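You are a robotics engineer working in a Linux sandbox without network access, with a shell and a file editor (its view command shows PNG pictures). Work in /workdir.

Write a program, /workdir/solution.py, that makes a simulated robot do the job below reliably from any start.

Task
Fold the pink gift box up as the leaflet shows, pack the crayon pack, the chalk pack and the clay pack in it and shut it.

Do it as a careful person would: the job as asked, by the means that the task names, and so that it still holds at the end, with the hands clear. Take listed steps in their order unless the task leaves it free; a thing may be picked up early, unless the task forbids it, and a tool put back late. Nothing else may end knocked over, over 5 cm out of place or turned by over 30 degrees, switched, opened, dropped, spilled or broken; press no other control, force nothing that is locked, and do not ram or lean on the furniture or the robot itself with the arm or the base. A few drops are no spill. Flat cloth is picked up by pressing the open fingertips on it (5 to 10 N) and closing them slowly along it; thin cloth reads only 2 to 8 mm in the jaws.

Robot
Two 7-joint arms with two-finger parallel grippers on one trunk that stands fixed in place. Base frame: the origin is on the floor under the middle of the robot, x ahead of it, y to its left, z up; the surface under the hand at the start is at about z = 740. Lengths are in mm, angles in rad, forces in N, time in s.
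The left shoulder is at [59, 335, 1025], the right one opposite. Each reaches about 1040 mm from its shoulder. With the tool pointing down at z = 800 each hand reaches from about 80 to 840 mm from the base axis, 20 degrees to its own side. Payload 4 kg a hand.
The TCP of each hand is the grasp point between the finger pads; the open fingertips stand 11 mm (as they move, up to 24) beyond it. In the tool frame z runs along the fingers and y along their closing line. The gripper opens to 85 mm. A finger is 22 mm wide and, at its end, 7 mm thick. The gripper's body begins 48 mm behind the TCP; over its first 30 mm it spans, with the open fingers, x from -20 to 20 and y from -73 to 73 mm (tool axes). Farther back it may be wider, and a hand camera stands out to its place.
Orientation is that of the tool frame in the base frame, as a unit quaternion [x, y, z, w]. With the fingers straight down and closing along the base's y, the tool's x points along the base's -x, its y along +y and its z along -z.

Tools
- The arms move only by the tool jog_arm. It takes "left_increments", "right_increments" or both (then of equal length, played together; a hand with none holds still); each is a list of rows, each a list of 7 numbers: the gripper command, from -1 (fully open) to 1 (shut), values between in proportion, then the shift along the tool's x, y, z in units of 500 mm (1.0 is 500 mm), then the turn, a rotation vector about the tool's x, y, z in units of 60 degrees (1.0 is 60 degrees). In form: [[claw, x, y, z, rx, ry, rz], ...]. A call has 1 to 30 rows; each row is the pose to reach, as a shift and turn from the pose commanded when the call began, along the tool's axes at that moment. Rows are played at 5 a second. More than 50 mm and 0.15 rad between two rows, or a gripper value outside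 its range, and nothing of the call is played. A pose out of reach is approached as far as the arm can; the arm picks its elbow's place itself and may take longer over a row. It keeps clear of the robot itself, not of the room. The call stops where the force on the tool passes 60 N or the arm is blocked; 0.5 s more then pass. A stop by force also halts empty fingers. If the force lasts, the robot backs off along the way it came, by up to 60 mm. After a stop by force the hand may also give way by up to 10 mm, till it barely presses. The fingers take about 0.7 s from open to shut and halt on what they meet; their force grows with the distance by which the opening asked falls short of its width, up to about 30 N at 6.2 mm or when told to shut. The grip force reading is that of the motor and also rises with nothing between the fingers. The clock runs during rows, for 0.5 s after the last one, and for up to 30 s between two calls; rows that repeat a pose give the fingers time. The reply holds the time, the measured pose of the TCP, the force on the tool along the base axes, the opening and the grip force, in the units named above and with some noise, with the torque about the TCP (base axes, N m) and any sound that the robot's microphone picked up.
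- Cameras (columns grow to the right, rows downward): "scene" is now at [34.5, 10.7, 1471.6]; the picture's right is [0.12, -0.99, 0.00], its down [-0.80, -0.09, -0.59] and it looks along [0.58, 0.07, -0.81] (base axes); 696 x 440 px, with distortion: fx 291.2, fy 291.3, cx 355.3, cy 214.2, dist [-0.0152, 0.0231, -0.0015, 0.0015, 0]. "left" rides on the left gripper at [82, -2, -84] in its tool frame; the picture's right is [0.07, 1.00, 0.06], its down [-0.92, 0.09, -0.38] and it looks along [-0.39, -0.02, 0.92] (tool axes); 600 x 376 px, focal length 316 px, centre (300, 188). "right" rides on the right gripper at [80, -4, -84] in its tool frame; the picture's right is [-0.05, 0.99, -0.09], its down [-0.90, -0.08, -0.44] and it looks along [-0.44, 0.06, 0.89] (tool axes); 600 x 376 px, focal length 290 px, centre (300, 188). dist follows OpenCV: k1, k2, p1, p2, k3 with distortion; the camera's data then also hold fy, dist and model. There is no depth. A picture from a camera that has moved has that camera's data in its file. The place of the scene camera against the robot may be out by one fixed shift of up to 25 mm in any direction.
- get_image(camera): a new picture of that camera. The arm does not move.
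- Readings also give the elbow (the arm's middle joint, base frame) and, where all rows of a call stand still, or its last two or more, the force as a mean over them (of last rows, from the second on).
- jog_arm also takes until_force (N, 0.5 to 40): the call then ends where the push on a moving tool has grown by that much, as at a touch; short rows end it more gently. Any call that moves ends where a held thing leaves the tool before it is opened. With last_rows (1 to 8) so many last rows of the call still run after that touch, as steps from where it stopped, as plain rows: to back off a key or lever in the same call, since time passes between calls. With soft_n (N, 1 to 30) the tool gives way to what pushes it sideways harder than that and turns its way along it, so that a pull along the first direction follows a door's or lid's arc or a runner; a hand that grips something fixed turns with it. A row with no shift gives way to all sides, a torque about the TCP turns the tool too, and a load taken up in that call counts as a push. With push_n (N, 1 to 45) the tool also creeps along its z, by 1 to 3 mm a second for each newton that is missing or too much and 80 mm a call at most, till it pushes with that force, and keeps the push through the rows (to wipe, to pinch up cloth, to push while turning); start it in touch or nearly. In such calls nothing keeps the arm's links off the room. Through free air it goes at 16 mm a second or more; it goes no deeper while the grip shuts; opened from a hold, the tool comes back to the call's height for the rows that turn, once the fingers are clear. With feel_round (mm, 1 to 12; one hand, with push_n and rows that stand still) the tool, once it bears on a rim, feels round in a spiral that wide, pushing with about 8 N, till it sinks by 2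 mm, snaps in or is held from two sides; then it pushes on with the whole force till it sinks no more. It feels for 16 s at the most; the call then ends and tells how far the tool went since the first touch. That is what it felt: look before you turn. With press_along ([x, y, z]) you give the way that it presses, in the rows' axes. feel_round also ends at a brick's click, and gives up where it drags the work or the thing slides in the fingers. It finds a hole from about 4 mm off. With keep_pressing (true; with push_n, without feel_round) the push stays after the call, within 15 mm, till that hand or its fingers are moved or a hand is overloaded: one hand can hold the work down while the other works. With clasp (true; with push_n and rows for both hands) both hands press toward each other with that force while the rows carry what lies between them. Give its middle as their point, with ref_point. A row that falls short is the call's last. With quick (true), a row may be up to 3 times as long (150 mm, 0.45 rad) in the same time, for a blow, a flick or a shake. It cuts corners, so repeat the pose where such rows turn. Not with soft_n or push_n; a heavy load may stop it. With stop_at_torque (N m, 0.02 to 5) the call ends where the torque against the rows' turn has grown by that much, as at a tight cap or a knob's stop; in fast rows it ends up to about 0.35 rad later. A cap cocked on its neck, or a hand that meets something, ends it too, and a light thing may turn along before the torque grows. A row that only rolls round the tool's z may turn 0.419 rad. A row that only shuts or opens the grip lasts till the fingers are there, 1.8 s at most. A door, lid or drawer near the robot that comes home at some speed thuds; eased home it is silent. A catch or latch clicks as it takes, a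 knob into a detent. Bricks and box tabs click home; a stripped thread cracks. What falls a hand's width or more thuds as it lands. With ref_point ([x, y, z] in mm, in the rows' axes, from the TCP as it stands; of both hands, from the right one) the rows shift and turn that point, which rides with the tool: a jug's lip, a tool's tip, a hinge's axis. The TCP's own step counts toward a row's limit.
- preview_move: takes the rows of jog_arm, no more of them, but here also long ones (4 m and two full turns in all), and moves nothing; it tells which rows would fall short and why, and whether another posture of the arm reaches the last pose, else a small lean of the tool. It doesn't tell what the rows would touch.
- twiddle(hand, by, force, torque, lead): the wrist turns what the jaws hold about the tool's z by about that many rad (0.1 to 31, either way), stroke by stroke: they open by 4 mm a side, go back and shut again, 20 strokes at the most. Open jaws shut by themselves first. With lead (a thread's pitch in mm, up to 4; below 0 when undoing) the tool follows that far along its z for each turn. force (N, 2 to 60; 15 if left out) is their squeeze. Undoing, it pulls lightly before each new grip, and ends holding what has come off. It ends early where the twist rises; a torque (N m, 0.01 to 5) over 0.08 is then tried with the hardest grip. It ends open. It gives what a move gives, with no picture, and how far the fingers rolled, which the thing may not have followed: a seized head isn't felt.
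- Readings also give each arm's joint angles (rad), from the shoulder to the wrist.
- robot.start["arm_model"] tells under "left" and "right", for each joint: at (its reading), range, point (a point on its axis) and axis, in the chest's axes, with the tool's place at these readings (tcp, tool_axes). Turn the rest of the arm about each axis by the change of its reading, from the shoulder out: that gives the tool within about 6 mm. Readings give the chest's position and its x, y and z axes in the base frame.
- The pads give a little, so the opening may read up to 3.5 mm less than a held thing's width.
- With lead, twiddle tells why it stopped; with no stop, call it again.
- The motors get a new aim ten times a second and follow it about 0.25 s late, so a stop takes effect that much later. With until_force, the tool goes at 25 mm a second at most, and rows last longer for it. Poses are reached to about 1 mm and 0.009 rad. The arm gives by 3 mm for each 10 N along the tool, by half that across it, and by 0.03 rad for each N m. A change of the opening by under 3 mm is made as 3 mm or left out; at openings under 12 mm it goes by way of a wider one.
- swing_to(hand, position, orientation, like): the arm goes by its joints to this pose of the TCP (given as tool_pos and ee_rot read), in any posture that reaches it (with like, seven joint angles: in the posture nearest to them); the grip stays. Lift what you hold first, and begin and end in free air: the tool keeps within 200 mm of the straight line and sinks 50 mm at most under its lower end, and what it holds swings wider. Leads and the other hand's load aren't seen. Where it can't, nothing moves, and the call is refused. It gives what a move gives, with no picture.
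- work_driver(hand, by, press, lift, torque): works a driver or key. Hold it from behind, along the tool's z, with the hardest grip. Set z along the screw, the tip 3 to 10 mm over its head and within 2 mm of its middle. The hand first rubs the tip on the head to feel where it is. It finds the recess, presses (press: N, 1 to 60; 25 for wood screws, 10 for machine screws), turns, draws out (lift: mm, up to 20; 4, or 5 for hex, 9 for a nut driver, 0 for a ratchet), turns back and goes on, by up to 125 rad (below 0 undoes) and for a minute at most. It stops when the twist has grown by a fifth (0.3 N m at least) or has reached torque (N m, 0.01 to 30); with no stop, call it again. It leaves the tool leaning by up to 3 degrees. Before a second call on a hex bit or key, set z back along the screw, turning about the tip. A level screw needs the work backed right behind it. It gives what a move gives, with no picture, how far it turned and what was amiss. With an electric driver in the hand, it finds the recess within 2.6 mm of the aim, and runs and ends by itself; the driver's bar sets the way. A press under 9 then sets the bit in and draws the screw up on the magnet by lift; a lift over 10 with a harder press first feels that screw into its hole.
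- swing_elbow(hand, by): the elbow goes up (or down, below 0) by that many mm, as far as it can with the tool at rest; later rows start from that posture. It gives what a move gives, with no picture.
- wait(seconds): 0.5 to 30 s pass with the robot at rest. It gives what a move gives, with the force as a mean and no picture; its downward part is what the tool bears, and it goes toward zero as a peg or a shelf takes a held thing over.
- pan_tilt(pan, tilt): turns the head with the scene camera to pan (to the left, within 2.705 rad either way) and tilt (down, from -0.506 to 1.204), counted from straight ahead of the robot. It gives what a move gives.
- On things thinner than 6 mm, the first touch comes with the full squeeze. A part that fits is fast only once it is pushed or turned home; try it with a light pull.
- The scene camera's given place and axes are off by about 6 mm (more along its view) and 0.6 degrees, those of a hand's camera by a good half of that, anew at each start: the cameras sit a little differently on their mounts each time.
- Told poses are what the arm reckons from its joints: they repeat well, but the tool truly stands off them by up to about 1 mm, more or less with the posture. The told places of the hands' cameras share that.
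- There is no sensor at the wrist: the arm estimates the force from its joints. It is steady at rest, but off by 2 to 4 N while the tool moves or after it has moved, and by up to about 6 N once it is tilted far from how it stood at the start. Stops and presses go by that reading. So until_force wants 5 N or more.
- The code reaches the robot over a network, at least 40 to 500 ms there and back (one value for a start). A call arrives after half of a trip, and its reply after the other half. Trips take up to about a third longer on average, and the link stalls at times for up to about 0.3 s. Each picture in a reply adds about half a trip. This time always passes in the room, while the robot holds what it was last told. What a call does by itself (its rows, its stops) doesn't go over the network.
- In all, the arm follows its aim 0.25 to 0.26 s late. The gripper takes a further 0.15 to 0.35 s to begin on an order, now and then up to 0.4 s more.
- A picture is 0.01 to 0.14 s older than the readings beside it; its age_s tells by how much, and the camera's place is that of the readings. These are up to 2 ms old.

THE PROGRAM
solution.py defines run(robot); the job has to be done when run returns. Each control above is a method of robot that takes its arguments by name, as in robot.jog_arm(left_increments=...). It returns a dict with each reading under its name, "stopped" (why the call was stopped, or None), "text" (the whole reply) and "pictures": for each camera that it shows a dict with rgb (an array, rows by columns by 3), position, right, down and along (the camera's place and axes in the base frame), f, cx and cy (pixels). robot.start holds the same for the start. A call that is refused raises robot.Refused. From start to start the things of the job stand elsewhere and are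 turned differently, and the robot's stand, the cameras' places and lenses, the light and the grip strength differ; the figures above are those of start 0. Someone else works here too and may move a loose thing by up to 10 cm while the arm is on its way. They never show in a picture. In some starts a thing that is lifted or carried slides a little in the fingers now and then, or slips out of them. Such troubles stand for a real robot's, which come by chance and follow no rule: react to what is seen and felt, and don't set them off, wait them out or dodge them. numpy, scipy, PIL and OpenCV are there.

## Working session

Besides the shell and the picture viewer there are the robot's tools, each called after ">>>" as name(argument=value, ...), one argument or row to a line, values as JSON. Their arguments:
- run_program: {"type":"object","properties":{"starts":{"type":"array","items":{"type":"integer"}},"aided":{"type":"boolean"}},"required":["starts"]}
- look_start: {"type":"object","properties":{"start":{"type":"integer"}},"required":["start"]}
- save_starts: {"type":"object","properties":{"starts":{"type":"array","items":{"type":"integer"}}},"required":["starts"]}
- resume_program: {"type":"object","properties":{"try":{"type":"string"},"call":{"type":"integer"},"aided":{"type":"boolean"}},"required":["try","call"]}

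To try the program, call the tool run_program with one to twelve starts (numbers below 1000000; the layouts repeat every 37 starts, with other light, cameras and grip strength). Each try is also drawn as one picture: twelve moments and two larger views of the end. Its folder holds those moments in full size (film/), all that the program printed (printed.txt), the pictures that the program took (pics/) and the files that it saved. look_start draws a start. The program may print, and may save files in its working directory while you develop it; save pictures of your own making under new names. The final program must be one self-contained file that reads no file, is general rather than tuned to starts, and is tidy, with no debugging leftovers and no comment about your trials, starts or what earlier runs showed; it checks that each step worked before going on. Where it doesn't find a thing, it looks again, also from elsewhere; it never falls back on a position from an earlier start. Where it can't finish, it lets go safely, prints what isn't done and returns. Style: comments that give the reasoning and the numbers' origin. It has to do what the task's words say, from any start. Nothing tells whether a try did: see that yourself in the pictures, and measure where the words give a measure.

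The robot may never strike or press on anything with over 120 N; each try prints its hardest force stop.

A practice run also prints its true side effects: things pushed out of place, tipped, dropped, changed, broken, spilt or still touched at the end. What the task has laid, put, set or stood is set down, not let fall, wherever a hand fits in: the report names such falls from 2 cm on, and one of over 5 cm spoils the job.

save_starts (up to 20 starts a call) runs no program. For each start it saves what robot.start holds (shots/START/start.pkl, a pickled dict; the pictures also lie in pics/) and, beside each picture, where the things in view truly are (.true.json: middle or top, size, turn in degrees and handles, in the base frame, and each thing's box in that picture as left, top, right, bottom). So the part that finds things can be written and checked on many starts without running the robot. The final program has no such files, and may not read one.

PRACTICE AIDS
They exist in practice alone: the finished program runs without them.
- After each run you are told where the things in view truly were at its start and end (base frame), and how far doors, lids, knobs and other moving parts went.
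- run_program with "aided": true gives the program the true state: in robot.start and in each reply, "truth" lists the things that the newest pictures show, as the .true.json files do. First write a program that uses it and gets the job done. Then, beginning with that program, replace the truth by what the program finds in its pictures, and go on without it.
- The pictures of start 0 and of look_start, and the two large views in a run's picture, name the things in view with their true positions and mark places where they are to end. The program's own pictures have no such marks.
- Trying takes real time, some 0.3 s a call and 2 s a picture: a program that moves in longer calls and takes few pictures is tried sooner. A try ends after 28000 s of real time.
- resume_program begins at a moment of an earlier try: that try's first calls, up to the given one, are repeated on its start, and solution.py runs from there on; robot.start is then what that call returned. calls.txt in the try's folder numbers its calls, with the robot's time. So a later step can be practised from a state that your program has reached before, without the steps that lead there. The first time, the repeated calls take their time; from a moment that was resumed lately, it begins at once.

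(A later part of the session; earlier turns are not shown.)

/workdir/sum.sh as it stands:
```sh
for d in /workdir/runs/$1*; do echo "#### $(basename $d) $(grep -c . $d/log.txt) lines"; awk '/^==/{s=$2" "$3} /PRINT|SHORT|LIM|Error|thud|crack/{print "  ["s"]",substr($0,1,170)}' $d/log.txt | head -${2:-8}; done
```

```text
truly, parts that move: pink gift box back wall turns from 90 (shut) to 0 (open) degrees: -0 at the start, -0 to 141.4 on the way, 91.1 at the end; pink gift box lid turns from 90 (shut) to 0 (open) degrees: -0 at the start, -7.3 to 91.2 on the way, 91.2 at the end; pink gift box left lid wing turns from 90 (shut) to 0 (open) degrees: 0 at the start, 0 to 157.8 on the way, 94.1 at the end; pink gift box left back ear turns from 90 (shut) to 0 (open) degrees: 0 at the start, -27.8 to 160.9 on the way, 89.5 at the end; pink gift box right lid wing turns from 90 (shut) to 0 (open) degrees: 0 at the start, 0 to 159.6 on the way, 95.1 at the end; pink gift box tuck flap turns from 90 (shut) to 0 (open) degrees: -0 at the start, -0 to 113.9 on the way, 88.4 at the end; pink gift box right back ear turns from 90 (shut) to 0 (open) degrees: 0 at the start, -28 to 155.9 on the way, 89.5 at the end; pink gift box left outer wall turns from 90 (shut) to 0 (open) degrees: -0 at the start, -0 to 90.6 on the way, 89.5 at the end
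The box is folded, packed and shut.

start 26: the program ran to its end; ended at 776 s after 280 calls; force stops 0; side effects: none; picture: runs/065_start26/film.png
truly, at the start (base frame, mm): pink gift box middle [368.0, 223.0, 745.0], turned -46.0 degrees; crayon pack middle [429.0, -237.0, 758.0], turned -100.0 degrees; pink gift box inside top [370.0, 226.0, 746.0], turned -46.0 degrees; chalk pack middle [442.0, -156.0, 759.0], turned 165.0 degrees; clay pack middle [417.0, -61.0, 759.0], turned -117.0 degrees; plastic cup middle [645.0, -200.0, 793.0], turned -171.0 degrees; gift board middle [433.0, -154.0, 746.0], turned -3.0 degrees; pink gift box back wall middle [430.0, 282.0, 745.0], turned to -0.0 degrees (shut 90.0, open 0.0); pink gift box right back ear middle [508.0, 198.0, 745.0], turned to 0.0 degrees (shut 90.0, open 0.0); pink gift box lid middle [490.0, 340.0, 745.0], turned to -0.0 degrees (shut 90.0, open 0.0); pink gift box right lid wing middle [562.0, 266.0, 745.0], turned to 0.0 degrees (shut 90.0, open 0.0); pink gift box right outer wall middle [452.0, 134.0, 745.0], turned to -0.0 degrees (shut 90.0, open 0.0); pink gift box tuck flap middle [548.0, 395.0, 745.0], turned to -0.0 degrees (shut 90.0, open 0.0); pink gift box right wall top middle [474.0, 111.0, 745.0], turned to 0.0 degrees (shut 90.0, open 0.0); pink gift box left back ear middle [349.0, 364.0, 745.0], turned to 0.0 degrees (shut 90.0, open 0.0); pink gift box left lid wing middle [420.0, 415.0, 745.0], turned to 0.0 degrees (shut 90.0, open 0.0)
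truly, at the end (base frame, mm): pink gift box middle [465.0, 235.0, 745.0], turned -88.0 degrees; crayon pack middle [467.0, 194.0, 755.0], turned 3.0 degrees; pink gift box inside top [469.0, 235.0, 746.0], turned -88.0 degrees; chalk pack middle [461.0, 240.0, 757.0], turned -177.0 degrees; clay pack middle [464.0, 282.0, 756.0], turned 2.0 degrees; pink gift box left wall top middle [463.0, 325.0, 803.0], turned to 90.9 degrees (shut 90.0, open 0.0); pink gift box left lid wing middle [464.0, 315.0, 779.0], turned to 96.3 degrees (shut 90.0, open 0.0); pink gift box left outer wall middle [463.0, 328.0, 774.0], turned to 89.5 degrees (shut 90.0, open 0.0); pink gift box left inner wall middle [463.0, 321.0, 774.0], turned to 88.4 degrees (shut 90.0, open 0.0); pink gift box lid middle [466.0, 235.0, 800.0], turned to 91.4 degrees (shut 90.0, open 0.0); pink gift box front wall middle [409.0, 233.0, 773.0], turned to 89.4 degrees (shut 90.0, open 0.0); pink gift box tuck flap middle [412.0, 233.0, 773.0], turned to 88.2 degrees (shut 90.0, open 0.0); pink gift box back wall middle [521.0, 237.0, 774.0], turned to 91.0 degrees (shut 90.0, open 0.0); pink gift box right wall top middle [468.0, 145.0, 802.0], turned to 93.7 degrees (shut 90.0, open 0.0); pink gift box right lid wing middle [468.0, 154.0, 779.0], turned to 92.5 degrees (shut 90.0, open 0.0); pink gift box right inner wall middle [468.0, 149.0, 774.0], turned to 85.5 degrees (shut 90.0, open 0.0)
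truly, parts that move: pink gift box back wall turns from 90 (shut) to 0 (open) degrees: -0 at the start, -0 to 143.5 on the way, 91 at the end; pink gift box right back ear turns from 90 (shut) to 0 (open) degrees: 0 at the start, -28.1 to 159.4 on the way, 89.5 at the end; pink gift box lid turns from 90 (shut) to 0 (open) degrees: -0 at the start, -6.8 to 91.4 on the way, 91.4 at the end; pink gift box right lid wing turns from 90 (shut) to 0 (open) degrees: 0 at the start, 0 to 155.3 on the way, 92.5 at the end; pink gift box right outer wall turns from 90 (shut) to 0 (open) degrees: -0 at the start, -0 to 90.5 on the way, 89.5 at the end; pink gift box tuck flap turns from 90 (shut) to 0 (open) degrees: -0 at the start, -0.6 to 106.3 on the way, 88.2 at the end; pink gift box right wall top turns from 90 (shut) to 0 (open) degrees: 0 at the start, 0 to 98.3 on the way, 93.7 at the end; pink gift box left back ear turns from 90 (shut) to 0 (open) degrees: 0 at the start, -27.9 to 158.5 on the way, 89.5 at the end
The box is folded, packed and shut.

start 27: the program ran to its end; ended at 743 s after 267 calls; force stops 0; side effects: none; picture: runs/065_start27/film.png
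truly, at the start (base frame, mm): pink gift box middle [358.0, 154.0, 746.0], turned -105.0 degrees; crayon pack middle [558.0, -148.0, 759.0], turned -127.0 degrees; pink gift box inside top [362.0, 153.0, 747.0], turned -105.0 degrees; chalk pack middle [486.0, -147.0, 762.0], turned -116.0 degrees; clay pack middle [407.0, -161.0, 760.0], turned -125.0 degrees; red paint bottle middle [635.0, -310.0, 807.0], turned 62.0 degrees; gift board middle [477.0, -151.0, 747.0], turned 92.0 degrees; pink gift box left back ear middle [469.0, 243.0, 746.0], turned to 0.0 degrees (shut 90.0, open 0.0); pink gift box left outer wall middle [390.0, 272.0, 746.0], turned to -0.0 degrees (shut 90.0, open 0.0); pink gift box left lid wing middle [549.0, 209.0, 746.0], turned to 0.0 degrees (shut 90.0, open 0.0); pink gift box left wall top middle [398.0, 303.0, 746.0], turned to 0.0 degrees (shut 90.0, open 0.0); pink gift box left inner wall middle [407.0, 334.0, 746.0], turned to 0.0 degrees (shut 90.0, open 0.0); pink gift box back wall middle [440.0, 131.0, 746.0], turned to -0.0 degrees (shut 90.0, open 0.0); pink gift box lid middle [521.0, 110.0, 746.0], turned to -0.0 degrees (shut 90.0, open 0.0); pink gift box left front ear middle [307.0, 287.0, 746.0], turned to -0.0 degrees (shut 90.0, open 0.0); pink gift box tuck flap middle [599.0, 89.0, 746.0], turned to -0.0 degrees (shut 90.0, open 0.0)
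truly, at the end (base frame, mm): pink gift box middle [469.0, 164.0, 746.0], turned -88.0 degrees; crayon pack middle [471.0, 125.0, 756.0], turned 1.0 degrees; pink gift box inside top [473.0, 164.0, 747.0], turned -88.0 degrees; chalk pack middle [466.0, 168.0, 759.0], turned 2.0 degrees; clay pack middle [467.0, 209.0, 757.0], turned 4.0 degrees; pink gift box left wall top middle [466.0, 254.0, 804.0], turned to 89.8 degrees (shut 90.0, open 0.0); pink gift box left lid wing middle [467.0, 244.0, 780.0], turned to 94.2 degrees (shut 90.0, open 0.0); pink gift box left outer wall middle [466.0, 257.0, 775.0], turned to 89.5 degrees (shut 90.0, open 0.0); pink gift box left inner wall middle [466.0, 250.0, 775.0], turned to 89.5 degrees (shut 90.0, open 0.0); pink gift box lid middle [469.0, 164.0, 802.0], turned to 91.2 degrees (shut 90.0, open 0.0); pink gift box front wall middle [412.0, 162.0, 774.0], turned to 89.3 degrees (shut 90.0, open 0.0); pink gift box tuck flap middle [415.0, 162.0, 774.0], turned to 88.3 degrees (shut 90.0, open 0.0); pink gift box back wall middle [525.0, 165.0, 775.0], turned to 91.0 degrees (shut 90.0, open 0.0); pink gift box right wall top middle [472.0, 74.0, 804.0], turned to 90.9 degrees (shut 90.0, open 0.0); pink gift box right lid wing middle [472.0, 83.0, 780.0], turned to 94.2 degrees (shut 90.0, open 0.0); pink gift box right inner wall middle [471.0, 77.0, 775.0], turned to 88.4 degrees (shut 90.0, open 0.0)
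truly, parts that move: pink gift box left back ear turns from 90 (shut) to 0 (open) degrees: 0 at the start, -27.9 to 156.2 on the way, 89.5 at the end; pink gift box left outer wall turns from 90 (shut) to 0 (open) degrees: -0 at the start, -0.4 to 90.5 on the way, 89.5 at the end; pink gift box left lid wing turns from 90 (shut) to 0 (open) degrees: 0 at the start, 0 to 158.2 on the way, 94.2 at the end; pink gift box left wall top turns from 90 (shut) to 0 (open) degrees: 0 at the start, -0.6 to 98 on the way, 89.8 at the end; pink gift box left inner wall turns from 90 (shut) to 0 (open) degrees: 0 at the start, 0 to 102.7 on the way, 89.5 at the end; pink gift box back wall turns from 90 (shut) to 0 (open) degrees: -0 at the start, -0 to 141.2 on the way, 91 at the end; pink gift box lid turns from 90 (shut) to 0 (open) degrees: -0 at the start, -7.1 to 91.3 on the way, 91.2 at the end; pink gift box left front ear turns from 90 (shut) to 0 (open) degrees: -0 at the start, -6.7 to 163.1 on the way, 89.5 at the end
The box is folded, packed and shut.

start 28: the program ran to its end; ended at 690 s after 279 calls; force stops 0; side effects: none; picture: runs/065_start28/film.png
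truly, at the start (base frame, mm): pink gift box middle [507.0, 141.0, 736.0], turned -70.0 degrees; crayon pack middle [564.0, -188.0, 750.0], turned -4.0 degrees; pink gift box inside top [511.0, 142.0, 738.0], turned -70.0 degrees; chalk pack middle [587.0, -272.0, 751.0], turned 52.0 degrees; clay pack middle [574.0, -361.0, 751.0], turned -169.0 degrees; gift board middle [576.0, -267.0, 738.0], turned 172.0 degrees; pink gift box back wall middle [588.0, 170.0, 736.0], turned to -0.0 degrees (shut 90.0, open 0.0); orange paint bottle middle [366.0, -420.0, 798.0], turned 123.0 degrees; pink gift box front wall middle [427.0, 111.0, 736.0], turned to 0.0 degrees (shut 90.0, open 0.0); pink gift box right outer wall middle [549.0, 25.0, 736.0], turned to -0.0 degrees (shut 90.0, open 0.0); pink gift box right back ear middle [626.0, 62.0, 736.0], turned to 0.0 degrees (shut 90.0, open 0.0); pink gift box left outer wall middle [465.0, 256.0, 736.0], turned to -0.0 degrees (shut 90.0, open 0.0); pink gift box left back ear middle [547.0, 277.0, 736.0], turned to 0.0 degrees (shut 90.0, open 0.0); pink gift box right front ear middle [468.0, 4.0, 736.0], turned to -0.0 degrees (shut 90.0, open 0.0); pink gift box right wall top middle [561.0, -5.0, 736.0], turned to 0.0 degrees (shut 90.0, open 0.0); pink gift box lid middle [666.0, 199.0, 736.0], turned to -0.0 degrees (shut 90.0, open 0.0)
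truly, at the end (base frame, mm): pink gift box middle [474.0, 152.0, 736.0], turned -91.0 degrees; crayon pack middle [477.0, 194.0, 748.0], turned 1.0 degrees; pink gift box inside top [478.0, 152.0, 738.0], turned -91.0 degrees; chalk pack middle [473.0, 108.0, 749.0], turned 179.0 degrees; clay pack middle [475.0, 149.0, 748.0], turned 179.0 degrees; pink gift box left wall top middle [475.0, 242.0, 794.0], turned to 92.8 degrees (shut 90.0, open 0.0); pink gift box left lid wing middle [476.0, 232.0, 771.0], turned to 95.2 degrees (shut 90.0, open 0.0); pink gift box left outer wall middle [475.0, 246.0, 766.0], turned to 89.5 degrees (shut 90.0, open 0.0); pink gift box left inner wall middle [475.0, 239.0, 766.0], turned to 86.5 degrees (shut 90.0, open 0.0); pink gift box lid middle [474.0, 152.0, 792.0], turned to 91.3 degrees (shut 90.0, open 0.0); pink gift box front wall middle [417.0, 153.0, 765.0], turned to 89.3 degrees (shut 90.0, open 0.0); pink gift box tuck flap middle [420.0, 153.0, 765.0], turned to 88.3 degrees (shut 90.0, open 0.0); pink gift box back wall middle [530.0, 151.0, 766.0], turned to 91.0 degrees (shut 90.0, open 0.0); pink gift box right wall top middle [472.0, 62.0, 794.0], turned to 92.1 degrees (shut 90.0, open 0.0); pink gift box right lid wing middle [473.0, 71.0, 771.0], turned to 92.2 degrees (shut 90.0, open 0.0); pink gift box right inner wall middle [472.0, 66.0, 766.0], turned to 87.2 degrees (shut 90.0, open 0.0)
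truly, parts that move: pink gift box back wall turns from 90 (shut) to 0 (open) degrees: -0 at the start, -0 to 147.6 on the way, 91 at the end; pink gift box front wall turns from 90 (shut) to 0 (open) degrees: 0 at the start, -10.7 to 139.2 on the way, 89.3 at the end; pink gift box right outer wall turns from 90 (shut) to 0 (open) degrees: -0 at the start, -0 to 90.5 on the way, 89.5 at the end; pink gift box right back ear turns from 90 (shut) to 0 (open) degrees: 0 at the start, -27.7 to 157.4 on the way, 89.5 at the end; pink gift box left outer wall turns from 90 (shut) to 0 (open) degrees: -0 at the start, -0.7 to 90.6 on the way, 89.5 at the end; pink gift box left back ear turns from 90 (shut) to 0 (open) degrees: 0 at the start, -27.8 to 159.6 on the way, 89.5 at the end; pink gift box right front ear turns from 90 (shut) to 0 (open) degrees: -0 at the start, -6.6 to 156.1 on the way, 89.5 at the end; pink gift box right wall top turns from 90 (shut) to 0 (open) degrees: 0 at the start, 0 to 98.6 on the way, 92.1 at the end
The box is folded, packed and shut.

start 29: the program ran to its end; ended at 826 s after 279 calls; force stops 0; side effects: none; picture: runs/065_start29/film.png
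truly, at the start (base frame, mm): pink gift box middle [371.0, 239.0, 737.0], turned -129.0 degrees; crayon pack middle [390.0, -155.0, 751.0], turned 7.0 degrees; pink gift box inside top [375.0, 236.0, 738.0], turned -129.0 degrees; chalk pack middle [422.0, -221.0, 753.0], turned -156.0 degrees; clay pack middle [432.0, -303.0, 752.0], turned 106.0 degrees; gift board middle [415.0, -232.0, 739.0], turned -167.0 degrees; box leaflet middle [763.0, -169.0, 868.0], turned -89.0 degrees; pink gift box left back ear middle [509.0, 274.0, 737.0], turned to 0.0 degrees (shut 90.0, open 0.0); pink gift box back wall middle [438.0, 184.0, 737.0], turned to -0.0 degrees (shut 90.0, open 0.0); pink gift box left lid wing middle [569.0, 210.0, 737.0], turned to 0.0 degrees (shut 90.0, open 0.0); pink gift box left outer wall middle [449.0, 333.0, 737.0], turned to -0.0 degrees (shut 90.0, open 0.0); pink gift box lid middle [502.0, 131.0, 737.0], turned to -0.0 degrees (shut 90.0, open 0.0); pink gift box left wall top middle [470.0, 358.0, 737.0], turned to 0.0 degrees (shut 90.0, open 0.0); pink gift box left inner wall middle [490.0, 383.0, 737.0], turned to 0.0 degrees (shut 90.0, open 0.0); pink gift box tuck flap middle [564.0, 80.0, 737.0], turned to -0.0 degrees (shut 90.0, open 0.0); pink gift box left front ear middle [379.0, 381.0, 737.0], turned to -0.0 degrees (shut 90.0, open 0.0)
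truly, at the end (base frame, mm): pink gift box middle [474.0, 175.0, 737.0], turned -87.0 degrees; crayon pack middle [475.0, 217.0, 748.0], turned 4.0 degrees; pink gift box inside top [478.0, 175.0, 738.0], turned -87.0 degrees; chalk pack middle [479.0, 127.0, 750.0], turned -178.0 degrees; clay pack middle [475.0, 174.0, 749.0], turned -177.0 degrees; pink gift box left wall top middle [469.0, 265.0, 795.0], turned to 91.9 degrees (shut 90.0, open 0.0); pink gift box left lid wing middle [470.0, 256.0, 772.0], turned to 92.6 degrees (shut 90.0, open 0.0); pink gift box left outer wall middle [469.0, 268.0, 766.0], turned to 89.5 degrees (shut 90.0, open 0.0); pink gift box left inner wall middle [469.0, 261.0, 766.0], turned to 87.4 degrees (shut 90.0, open 0.0); pink gift box lid middle [475.0, 175.0, 793.0], turned to 91.2 degrees (shut 90.0, open 0.0); pink gift box tuck flap middle [421.0, 171.0, 765.0], turned to 88.4 degrees (shut 90.0, open 0.0); pink gift box front wall middle [418.0, 171.0, 766.0], turned to 89.3 degrees (shut 90.0, open 0.0); pink gift box back wall middle [530.0, 178.0, 766.0], turned to 91.1 degrees (shut 90.0, open 0.0); pink gift box right wall top middle [480.0, 85.0, 795.0], turned to 92.6 degrees (shut 90.0, open 0.0); pink gift box right lid wing middle [480.0, 94.0, 772.0], turned to 92.9 degrees (shut 90.0, open 0.0); pink gift box right inner wall middle [480.0, 88.0, 766.0], turned to 86.7 degrees (shut 90.0, open 0.0)
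truly, parts that move: pink gift box left back ear turns from 90 (shut) to 0 (open) degrees: 0 at the start, -27.3 to 156.1 on the way, 89.5 at the end; pink gift box back wall turns from 90 (shut) to 0 (open) degrees: -0 at the start, -0 to 147.4 on the way, 91.1 at the end; pink gift box left lid wing turns from 90 (shut) to 0 (open) degrees: 0 at the start, 0 to 155.9 on the way, 92.6 at the end; pink gift box left outer wall turns from 90 (shut) to 0 (open) degrees: -0 at the start, -0.1 to 90.6 on the way, 89.5 at the end; pink gift box lid turns from 90 (shut) to 0 (open) degrees: -0 at the start, -6.7 to 91.2 on the way, 91.2 at the end; pink gift box left wall top turns from 90 (shut) to 0 (open) degrees: 0 at the start, -0.7 to 97.9 on the way, 91.9 at the end; pink gift box left inner wall turns from 90 (shut) to 0 (open) degrees: 0 at the start, 0 to 106 on the way, 87.4 at the end; pink gift box tuck flap turns from 90 (shut) to 0 (open) degrees: -0 at the start, -0 to 111.1 on the way, 88.4 at the end
The box is folded, packed and shut.

start 31: the program ran to its end; ended at 729 s after 281 calls; force stops 0; side effects: none; picture: runs/065_start31/film.png
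truly, at the start (base frame, mm): pink gift box middle [336.0, 202.0, 733.0], turned -80.0 degrees; crayon pack middle [603.0, -252.0, 746.0], turned 133.0 degrees; pink gift box inside top [340.0, 203.0, 735.0], turned -80.0 degrees; chalk pack middle [604.0, -166.0, 749.0], turned 157.0 degrees; clay pack middle [581.0, -74.0, 747.0], turned -3.0 degrees; pink gift box lid middle [503.0, 230.0, 733.0], turned to -0.0 degrees (shut 90.0, open 0.0); pink gift box back wall middle [421.0, 216.0, 733.0], turned to -0.0 degrees (shut 90.0, open 0.0); pink gift box left lid wing middle [487.0, 332.0, 733.0], turned to 0.0 degrees (shut 90.0, open 0.0); pink gift box tuck flap middle [582.0, 244.0, 733.0], turned to -0.0 degrees (shut 90.0, open 0.0); pink gift box left back ear middle [400.0, 329.0, 733.0], turned to 0.0 degrees (shut 90.0, open 0.0); pink gift box right lid wing middle [521.0, 129.0, 733.0], turned to 0.0 degrees (shut 90.0, open 0.0); pink gift box right back ear middle [438.0, 103.0, 733.0], turned to 0.0 degrees (shut 90.0, open 0.0); pink gift box left outer wall middle [316.0, 323.0, 733.0], turned to -0.0 degrees (shut 90.0, open 0.0); pink gift box left wall top middle [311.0, 355.0, 733.0], turned to 0.0 degrees (shut 90.0, open 0.0); pink gift box right outer wall middle [357.0, 81.0, 733.0], turned to -0.0 degrees (shut 90.0, open 0.0); pink gift box right inner wall middle [367.0, 18.0, 733.0], turned to 0.0 degrees (shut 90.0, open 0.0)
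truly, at the end (base frame, mm): pink gift box middle [455.0, 150.0, 733.0], turned -90.0 degrees; crayon pack middle [456.0, 110.0, 744.0], turned -179.0 degrees; pink gift box inside top [459.0, 150.0, 735.0], turned -90.0 degrees; chalk pack middle [454.0, 153.0, 746.0], turned 180.0 degrees; clay pack middle [455.0, 194.0, 745.0], turned 1.0 degrees; pink gift box left wall top middle [455.0, 240.0, 791.0], turned to 91.8 degrees (shut 90.0, open 0.0); pink gift box left lid wing middle [455.0, 230.0, 768.0], turned to 94.5 degrees (shut 90.0, open 0.0); pink gift box left outer wall middle [455.0, 244.0, 762.0], turned to 89.5 degrees (shut 90.0, open 0.0); pink gift box left inner wall middle [455.0, 237.0, 762.0], turned to 87.5 degrees (shut 90.0, open 0.0); pink gift box lid middle [455.0, 150.0, 789.0], turned to 91.5 degrees (shut 90.0, open 0.0); pink gift box front wall middle [398.0, 150.0, 762.0], turned to 89.4 degrees (shut 90.0, open 0.0); pink gift box tuck flap middle [401.0, 150.0, 761.0], turned to 88.0 degrees (shut 90.0, open 0.0); pink gift box back wall middle [511.0, 150.0, 762.0], turned to 90.9 degrees (shut 90.0, open 0.0); pink gift box right wall top middle [454.0, 60.0, 791.0], turned to 92.5 degrees (shut 90.0, open 0.0); pink gift box right lid wing middle [455.0, 69.0, 768.0], turned to 92.4 degrees (shut 90.0, open 0.0); pink gift box right inner wall middle [454.0, 64.0, 762.0], turned to 86.8 degrees (shut 90.0, open 0.0)
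truly, parts that move: pink gift box lid turns from 90 (shut) to 0 (open) degrees: -0 at the start, -7 to 91.5 on the way, 91.5 at the end; pink gift box back wall turns from 90 (shut) to 0 (open) degrees: -0 at the start, -0 to 143.1 on the way, 90.9 at the end; pink gift box left lid wing turns from 90 (shut) to 0 (open) degrees: 0 at the start, 0 to 158.8 on the way, 94.5 at the end; pink gift box tuck flap turns from 90 (shut) to 0 (open) degrees: -0 at the start, -0 to 105.6 on the way, 88 at the end; pink gift box left back ear turns from 90 (shut) to 0 (open) degrees: 0 at the start, -28.3 to 157.9 on the way, 89.5 at the end; pink gift box right lid wing turns from 90 (shut) to 0 (open) degrees: 0 at the start, 0 to 155 on the way, 92.4 at the end; pink gift box right back ear turns from 90 (shut) to 0 (open) degrees: 0 at the start, -28.6 to 158.5 on the way, 89.5 at the end; pink gift box left outer wall turns from 90 (shut) to 0 (open) degrees: -0 at the start, -0 to 90.5 on the way, 89.5 at the end
The box is folded, packed and shut.

start 32: the program ran to its end; ended at 780 s after 277 calls; force stops 0; side effects: none; picture: runs/065_start32/film.png
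truly, at the start (base frame, mm): pink gift box middle [419.0, 265.0, 747.0], turned -84.0 degrees; crayon pack middle [413.0, -210.0, 760.0], turned -179.0 degrees; pink gift box inside top [423.0, 266.0, 748.0], turned -84.0 degrees; chalk pack middle [409.0, -116.0, 762.0], turned 44.0 degrees; clay pack middle [422.0, -30.0, 762.0], turned 169.0 degrees; pink gift box back wall middle [504.0, 275.0, 747.0], turned to -0.0 degrees (shut 90.0, open 0.0); pink gift box right back ear middle [516.0, 160.0, 747.0], turned to 0.0 degrees (shut 90.0, open 0.0); pink gift box lid middle [588.0, 284.0, 747.0], turned to -0.0 degrees (shut 90.0, open 0.0); pink gift box right outer wall middle [433.0, 143.0, 747.0], turned to -0.0 degrees (shut 90.0, open 0.0); pink gift box left back ear middle [490.0, 389.0, 747.0], turned to 0.0 degrees (shut 90.0, open 0.0); pink gift box front wall middle [334.0, 256.0, 747.0], turned to 0.0 degrees (shut 90.0, open 0.0); pink gift box left outer wall middle [405.0, 387.0, 747.0], turned to -0.0 degrees (shut 90.0, open 0.0); pink gift box right lid wing middle [600.0, 182.0, 747.0], turned to 0.0 degrees (shut 90.0, open 0.0); pink gift box right wall top middle [436.0, 111.0, 747.0], turned to 0.0 degrees (shut 90.0, open 0.0); pink gift box left lid wing middle [577.0, 387.0, 747.0], turned to 0.0 degrees (shut 90.0, open 0.0); pink gift box left wall top middle [402.0, 419.0, 747.0], turned to 0.0 degrees (shut 90.0, open 0.0)
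truly, at the end (base frame, mm): pink gift box middle [456.0, 253.0, 747.0], turned -90.0 degrees; crayon pack middle [458.0, 294.0, 757.0], turned 178.0 degrees; pink gift box inside top [460.0, 253.0, 748.0], turned -90.0 degrees; chalk pack middle [459.0, 212.0, 759.0], turned -1.0 degrees; clay pack middle [457.0, 251.0, 759.0], turned 179.0 degrees; pink gift box left wall top middle [456.0, 344.0, 805.0], turned to 87.3 degrees (shut 90.0, open 0.0); pink gift box left lid wing middle [457.0, 334.0, 781.0], turned to 94.1 degrees (shut 90.0, open 0.0); pink gift box left outer wall middle [456.0, 347.0, 776.0], turned to 89.5 degrees (shut 90.0, open 0.0); pink gift box left inner wall middle [456.0, 340.0, 777.0], turned to 92.0 degrees (shut 90.0, open 0.0); pink gift box lid middle [457.0, 253.0, 803.0], turned to 91.5 degrees (shut 90.0, open 0.0); pink gift box front wall middle [399.0, 253.0, 776.0], turned to 89.4 degrees (shut 90.0, open 0.0); pink gift box tuck flap middle [402.0, 253.0, 775.0], turned to 88.0 degrees (shut 90.0, open 0.0); pink gift box back wall middle [512.0, 253.0, 776.0], turned to 90.9 degrees (shut 90.0, open 0.0); pink gift box right wall top middle [456.0, 163.0, 805.0], turned to 92.6 degrees (shut 90.0, open 0.0); pink gift box right lid wing middle [457.0, 172.0, 781.0], turned to 93.1 degrees (shut 90.0, open 0.0); pink gift box right inner wall middle [456.0, 167.0, 776.0], turned to 86.7 degrees (shut 90.0, open 0.0)
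truly, parts that move: pink gift box back wall turns from 90 (shut) to 0 (open) degrees: -0 at the start, -0 to 141.6 on the way, 90.9 at the end; pink gift box right back ear turns from 90 (shut) to 0 (open) degrees: 0 at the start, -28.9 to 156.8 on the way, 89.5 at the end; pink gift box lid turns from 90 (shut) to 0 (open) degrees: -0 at the start, -6.9 to 91.5 on the way, 91.5 at the end; pink gift box right outer wall turns from 90 (shut) to 0 (open) degrees: -0 at the start, -0 to 90.5 on the way, 89.5 at the end; pink gift box left back ear turns from 90 (shut) to 0 (open) degrees: 0 at the start, -29 to 156 on the way, 89.5 at the end; pink gift box front wall turns from 90 (shut) to 0 (open) degrees: 0 at the start, -9.6 to 139.4 on the way, 89.4 at the end; pink gift box left outer wall turns from 90 (shut) to 0 (open) degrees: -0 at the start, -0 to 90.5 on the way, 89.5 at the end; pink gift box right lid wing turns from 90 (shut) to 0 (open) degrees: 0 at the start, 0 to 156.3 on the way, 93.1 at the end
The box is folded, packed and shut.

start 33: the program ran to its end; ended at 752 s after 279 calls; force stops 0; side effects: none; picture: runs/065_start33/film.png
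truly, at the start (base frame, mm): pink gift box middle [359.0, 193.0, 745.0], turned -91.0 degrees; crayon pack middle [560.0, -148.0, 758.0], turned -93.0 degrees; pink gift box inside top [363.0, 193.0, 746.0], turned -91.0 degrees; chalk pack middle [412.0, -185.0, 760.0], turned -164.0 degrees; clay pack middle [489.0, -194.0, 759.0], turned -79.0 degrees; gift board middle [485.0, -167.0, 746.0], turned 97.0 degrees; pink gift box left back ear middle [445.0, 306.0, 745.0], turned to 0.0 degrees (shut 90.0, open 0.0); pink gift box left lid wing middle [531.0, 293.0, 745.0], turned to 0.0 degrees (shut 90.0, open 0.0); pink gift box back wall middle [444.0, 191.0, 745.0], turned to -0.0 degrees (shut 90.0, open 0.0); pink gift box lid middle [528.0, 190.0, 745.0], turned to -0.0 degrees (shut 90.0, open 0.0); pink gift box left outer wall middle [361.0, 315.0, 745.0], turned to -0.0 degrees (shut 90.0, open 0.0); pink gift box left wall top middle [361.0, 348.0, 745.0], turned to 0.0 degrees (shut 90.0, open 0.0); pink gift box tuck flap middle [608.0, 189.0, 745.0], turned to -0.0 degrees (shut 90.0, open 0.0); pink gift box left inner wall middle [362.0, 379.0, 745.0], turned to 0.0 degrees (shut 90.0, open 0.0); pink gift box right lid wing middle [527.0, 87.0, 745.0], turned to 0.0 degrees (shut 90.0, open 0.0); pink gift box right back ear middle [441.0, 76.0, 745.0], turned to 0.0 degrees (shut 90.0, open 0.0)
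truly, at the end (base frame, mm): pink gift box middle [465.0, 192.0, 745.0], turned -88.0 degrees; crayon pack middle [464.0, 233.0, 755.0], turned 2.0 degrees; pink gift box inside top [469.0, 192.0, 746.0], turned -88.0 degrees; chalk pack middle [468.0, 148.0, 757.0], turned 180.0 degrees; clay pack middle [467.0, 190.0, 756.0], turned 1.0 degrees; pink gift box left wall top middle [462.0, 282.0, 803.0], turned to 90.2 degrees (shut 90.0, open 0.0); pink gift box left lid wing middle [463.0, 272.0, 779.0], turned to 92.9 degrees (shut 90.0, open 0.0); pink gift box left outer wall middle [462.0, 285.0, 774.0], turned to 89.5 degrees (shut 90.0, open 0.0); pink gift box left inner wall middle [462.0, 278.0, 774.0], turned to 89.1 degrees (shut 90.0, open 0.0); pink gift box lid middle [466.0, 192.0, 801.0], turned to 91.2 degrees (shut 90.0, open 0.0); pink gift box front wall middle [409.0, 190.0, 774.0], turned to 89.3 degrees (shut 90.0, open 0.0); pink gift box tuck flap middle [412.0, 190.0, 773.0], turned to 88.3 degrees (shut 90.0, open 0.0); pink gift box back wall middle [521.0, 193.0, 774.0], turned to 91.0 degrees (shut 90.0, open 0.0); pink gift box right wall top middle [468.0, 101.0, 803.0], turned to 92.6 degrees (shut 90.0, open 0.0); pink gift box right lid wing middle [469.0, 112.0, 779.0], turned to 95.1 degrees (shut 90.0, open 0.0); pink gift box right inner wall middle [468.0, 105.0, 774.0], turned to 86.7 degrees (shut 90.0, open 0.0)
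truly, parts that move: pink gift box left back ear turns from 90 (shut) to 0 (open) degrees: 0 at the start, -27 to 158.8 on the way, 89.6 at the end; pink gift box left lid wing turns from 90 (shut) to 0 (open) degrees: 0 at the start, 0 to 156.4 on the way, 92.9 at the end; pink gift box back wall turns from 90 (shut) to 0 (open) degrees: -0 at the start, -0 to 147.2 on the way, 91 at the end; pink gift box lid turns from 90 (shut) to 0 (open) degrees: -0 at the start, -6.8 to 91.3 on the way, 91.2 at the end; pink gift box left outer wall turns from 90 (shut) to 0 (open) degrees: -0 at the start, -0 to 90.6 on the way, 89.5 at the end; pink gift box left wall top turns from 90 (shut) to 0 (open) degrees: 0 at the start, -0.6 to 98 on the way, 90.2 at the end; pink gift box tuck flap turns from 90 (shut) to 0 (open) degrees: -0 at the start, -0 to 108.1 on the way, 88.3 at the end; pink gift box left inner wall turns from 90 (shut) to 0 (open) degrees: 0 at the start, 0 to 110.7 on the way, 89.1 at the end
The box is folded, packed and shut.

start 35: the program ran to its end; ended at 689 s after 272 calls; force stops 0; side effects: none; picture: runs/065_start35/film.png
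truly, at the start (base frame, mm): pink gift box middle [309.0, 127.0, 739.0], turned -80.0 degrees; crayon pack middle [458.0, -330.0, 753.0], turned -161.0 degrees; pink gift box inside top [313.0, 127.0, 741.0], turned -80.0 degrees; chalk pack middle [443.0, -250.0, 755.0], turned 110.0 degrees; clay pack middle [470.0, -160.0, 754.0], turned -11.0 degrees; orange paint bottle middle [612.0, -387.0, 801.0], turned -95.0 degrees; gift board middle [457.0, -232.0, 741.0], turned -4.0 degrees; pink gift box lid middle [476.0, 157.0, 739.0], turned to -0.0 degrees (shut 90.0, open 0.0); pink gift box back wall middle [393.0, 142.0, 739.0], turned to -0.0 degrees (shut 90.0, open 0.0); pink gift box right lid wing middle [495.0, 56.0, 739.0], turned to 0.0 degrees (shut 90.0, open 0.0); pink gift box right back ear middle [412.0, 29.0, 739.0], turned to 0.0 degrees (shut 90.0, open 0.0); pink gift box tuck flap middle [555.0, 172.0, 739.0], turned to -0.0 degrees (shut 90.0, open 0.0); pink gift box left lid wing middle [458.0, 259.0, 739.0], turned to 0.0 degrees (shut 90.0, open 0.0); pink gift box left back ear middle [371.0, 255.0, 739.0], turned to 0.0 degrees (shut 90.0, open 0.0); pink gift box right outer wall middle [331.0, 6.0, 739.0], turned to -0.0 degrees (shut 90.0, open 0.0); pink gift box right wall top middle [337.0, -26.0, 739.0], turned to 0.0 degrees (shut 90.0, open 0.0)
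truly, at the end (base frame, mm): pink gift box middle [482.0, 157.0, 739.0], turned -90.0 degrees; crayon pack middle [483.0, 119.0, 750.0], turned 179.0 degrees; pink gift box inside top [486.0, 157.0, 741.0], turned -90.0 degrees; chalk pack middle [480.0, 163.0, 752.0], turned 180.0 degrees; clay pack middle [481.0, 206.0, 751.0], turned 1.0 degrees; pink gift box left wall top middle [482.0, 247.0, 797.0], turned to 89.9 degrees (shut 90.0, open 0.0); pink gift box left lid wing middle [483.0, 238.0, 774.0], turned to 92.4 degrees (shut 90.0, open 0.0); pink gift box left outer wall middle [482.0, 251.0, 769.0], turned to 89.5 degrees (shut 90.0, open 0.0); pink gift box left inner wall middle [482.0, 244.0, 769.0], turned to 89.4 degrees (shut 90.0, open 0.0); pink gift box lid middle [483.0, 157.0, 795.0], turned to 91.5 degrees (shut 90.0, open 0.0); pink gift box front wall middle [425.0, 157.0, 768.0], turned to 89.5 degrees (shut 90.0, open 0.0); pink gift box tuck flap middle [428.0, 157.0, 767.0], turned to 88.0 degrees (shut 90.0, open 0.0); pink gift box back wall middle [538.0, 157.0, 769.0], turned to 90.9 degrees (shut 90.0, open 0.0); pink gift box right wall top middle [482.0, 67.0, 797.0], turned to 91.0 degrees (shut 90.0, open 0.0); pink gift box right lid wing middle [483.0, 76.0, 774.0], turned to 91.5 degrees (shut 90.0, open 0.0); pink gift box right inner wall middle [482.0, 71.0, 769.0], turned to 88.3 degrees (shut 90.0, open 0.0)
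truly, parts that move: pink gift box lid turns from 90 (shut) to 0 (open) degrees: -0 at the start, -6.6 to 91.5 on the way, 91.5 at the end; pink gift box back wall turns from 90 (shut) to 0 (open) degrees: -0 at the start, -0 to 144.2 on the way, 90.9 at the end; pink gift box right lid wing turns from 90 (shut) to 0 (open) degrees: 0 at the start, 0 to 154.3 on the way, 91.5 at the end; pink gift box right back ear turns from 90 (shut) to 0 (open) degrees: 0 at the start, -28.1 to 157.2 on the way, 89.5 at the end; pink gift box tuck flap turns from 90 (shut) to 0 (open) degrees: -0 at the start, -0.1 to 107.8 on the way, 88 at the end; pink gift box left lid wing turns from 90 (shut) to 0 (open) degrees: 0 at the start, 0 to 155.5 on the way, 92.4 at the end; pink gift box left back ear turns from 90 (shut) to 0 (open) degrees: 0 at the start, -28.5 to 159.4 on the way, 89.5 at the end; pink gift box right outer wall turns from 90 (shut) to 0 (open) degrees: -0 at the start, -0 to 90.5 on the way, 89.5 at the end
The box is folded, packed and shut.

start 36: the program ran to its end; ended at 853 s after 362 calls; force stops 0; side effects: none; picture: runs/065_start36/film.png
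truly, at the start (base frame, mm): pink gift box middle [420.0, 206.0, 747.0], turned -138.0 degrees; crayon pack middle [613.0, -167.0, 761.0], turned 31.0 degrees; pink gift box inside top [422.0, 203.0, 748.0], turned -138.0 degrees; chalk pack middle [458.0, -138.0, 762.0], turned 116.0 degrees; clay pack middle [534.0, -180.0, 762.0], turned -80.0 degrees; pink gift box left outer wall middle [511.0, 287.0, 747.0], turned to -0.0 degrees (shut 90.0, open 0.0); pink gift box left wall top middle [536.0, 308.0, 747.0], turned to 0.0 degrees (shut 90.0, open 0.0); pink gift box left back ear middle [561.0, 219.0, 747.0], turned to 0.0 degrees (shut 90.0, open 0.0); pink gift box left front ear middle [450.0, 345.0, 747.0], turned to -0.0 degrees (shut 90.0, open 0.0); pink gift box left inner wall middle [559.0, 329.0, 747.0], turned to 0.0 degrees (shut 90.0, open 0.0); pink gift box back wall middle [477.0, 141.0, 747.0], turned to -0.0 degrees (shut 90.0, open 0.0); pink gift box front wall middle [363.0, 269.0, 747.0], turned to 0.0 degrees (shut 90.0, open 0.0); orange paint bottle middle [482.0, -330.0, 808.0], turned -137.0 degrees; pink gift box left lid wing middle [610.0, 146.0, 747.0], turned to 0.0 degrees (shut 90.0, open 0.0); gift board middle [533.0, -163.0, 748.0], turned 80.0 degrees; pink gift box lid middle [532.0, 79.0, 747.0], turned to -0.0 degrees (shut 90.0, open 0.0)
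truly, at the end (base frame, mm): pink gift box middle [478.0, 178.0, 747.0], turned -92.0 degrees; crayon pack middle [478.0, 221.0, 757.0], turned -1.0 degrees; pink gift box inside top [482.0, 177.0, 748.0], turned -92.0 degrees; chalk pack middle [475.0, 134.0, 759.0], turned 177.0 degrees; clay pack middle [476.0, 177.0, 758.0], turned -3.0 degrees; pink gift box left wall top middle [481.0, 268.0, 805.0], turned to 90.2 degrees (shut 90.0, open 0.0); pink gift box left lid wing middle [481.0, 259.0, 781.0], turned to 92.1 degrees (shut 90.0, open 0.0); pink gift box left outer wall middle [481.0, 271.0, 776.0], turned to 89.5 degrees (shut 90.0, open 0.0); pink gift box left inner wall middle [481.0, 264.0, 776.0], turned to 89.1 degrees (shut 90.0, open 0.0); pink gift box lid middle [478.0, 178.0, 802.0], turned to 91.5 degrees (shut 90.0, open 0.0); pink gift box front wall middle [421.0, 179.0, 775.0], turned to 89.5 degrees (shut 90.0, open 0.0); pink gift box tuck flap middle [424.0, 179.0, 775.0], turned to 88.0 degrees (shut 90.0, open 0.0); pink gift box back wall middle [534.0, 176.0, 776.0], turned to 90.9 degrees (shut 90.0, open 0.0); pink gift box right wall top middle [475.0, 87.0, 804.0], turned to 93.4 degrees (shut 90.0, open 0.0); pink gift box right lid wing middle [476.0, 97.0, 781.0], turned to 94.0 degrees (shut 90.0, open 0.0); pink gift box right inner wall middle [475.0, 91.0, 776.0], turned to 85.9 degrees (shut 90.0, open 0.0)
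truly, parts that move: pink gift box left outer wall turns from 90 (shut) to 0 (open) degrees: -0 at the start, -0 to 90.6 on the way, 89.5 at the end; pink gift box left wall top turns from 90 (shut) to 0 (open) degrees: 0 at the start, -0.6 to 97.7 on the way, 90.2 at the end; pink gift box left back ear turns from 90 (shut) to 0 (open) degrees: 0 at the start, -27.8 to 157.1 on the way, 89.5 at the end; pink gift box left front ear turns from 90 (shut) to 0 (open) degrees: -0 at the start, -6.7 to 164.3 on the way, 89.5 at the end; pink gift box left inner wall turns from 90 (shut) to 0 (open) degrees: 0 at the start, 0 to 109.1 on the way, 89.1 at the end; pink gift box back wall turns from 90 (shut) to 0 (open) degrees: -0 at the start, -0 to 141 on the way, 90.9 at the end; pink gift box front wall turns from 90 (shut) to 0 (open) degrees: 0 at the start, -9.3 to 139.5 on the way, 89.5 at the end; pink gift box left lid wing turns from 90 (shut) to 0 (open) degrees: 0 at the start, 0 to 155 on the way, 92.1 at the end
Trying again: a crease stands at 85 degrees instead of 86..96.
Trying again: a crease stands at 85 degrees instead of 86..96.
Trying again: a crease stands at 85 degrees instead of 86..96.
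Stopped: a crease stands at 85 degrees instead of 86..96. Not done: shut the lid.
```

```bash
cd /workdir && sh sum.sh 065 6 | cut -c1-200; for d in runs/065* runs/061* runs/059*; do echo -n "$(basename $d) "; grep CHECK $d/log.txt | tail -1; done
```

```text
#### 065_start26 328 lines
  [17 shut_lid] PRINT The box is folded, packed and shut.
#### 065_start27 315 lines
  [17 shut_lid] PRINT The box is folded, packed and shut.
#### 065_start28 327 lines
  [17 shut_lid] PRINT The box is folded, packed and shut.
#### 065_start29 327 lines
  [17 shut_lid] PRINT The box is folded, packed and shut.
#### 065_start31 329 lines
  [17 shut_lid] PRINT The box is folded, packed and shut.
#### 065_start32 325 lines
  [17 shut_lid] PRINT The box is folded, packed and shut.
#### 065_start33 327 lines
  [17 shut_lid] PRINT The box is folded, packed and shut.
#### 065_start35 320 lines
  [17 shut_lid] PRINT The box is folded, packed and shut.
#### 065_start36 431 lines
  [17 shut_lid] PRINT Trying again: a crease stands at 85 degrees instead of 86..96.
  [17 shut_lid] PRINT Trying again: a crease stands at 85 degrees instead of 86..96.
  [17 shut_lid] PRINT Trying again: a crease stands at 85 degrees instead of 86..96.
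  [17 shut_lid] PRINT Stopped: a crease stands at 85 degrees instead of 86..96. Not done: shut the lid.
#### 065_start38 352 lines
  [17 shut_lid] PRINT The box is folded, packed and shut.
#### 065_start51 315 lines
  [17 shut_lid] PRINT The box is folded, packed and shut.
#### 065_start54 324 lines
  [17 shut_lid] PRINT The box is folded, packed and shut.
065_start26   CHECK {'lid': 90}
065_start27   CHECK {'lid': 91}
065_start28   CHECK {'lid': 90}
065_start29   CHECK {'lid': 90}
065_start31   CHECK {'lid': 91}
065_start32   CHECK {'lid': 89}
065_start33   CHECK {'lid': 91}
065_start35   CHECK {'lid': 91}
065_start36   CHECK {'lid': 85}
065_start38   CHECK {'lid': 91}
065_start51   CHECK {'lid': 91}
065_start54   CHECK {'lid': 90}
061_start10   CHECK {'lid': 90}
061_start11   CHECK {'lid': 91}
061_start13   CHECK {'lid': 93}
061_start18   CHECK {'lid': 90}
061_start21   CHECK {'lid': 92}
061_start22   CHECK {'lid': 94}
061_start24   CHECK {'lid': 91}
061_start6   CHECK {'lid': 91}
061_start7   CHECK {'lid': 92}
061_start8   CHECK {'back': 88}
061_start9   CHECK {'lid': 94}
061_start99   CHECK {'lid': 88}
059_start2   CHECK {'back': 88}
059_start3   CHECK {'lid': 90}
059_start4   CHECK {'lid': 91}
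059_start5   CHECK {'lid': 91}
059_start86   CHECK {'lid': 91}
059_start89   CHECK {'lid': 91}
059_start93   CHECK {'lid': 91}
059_start97   CHECK {'lid': 88}
```

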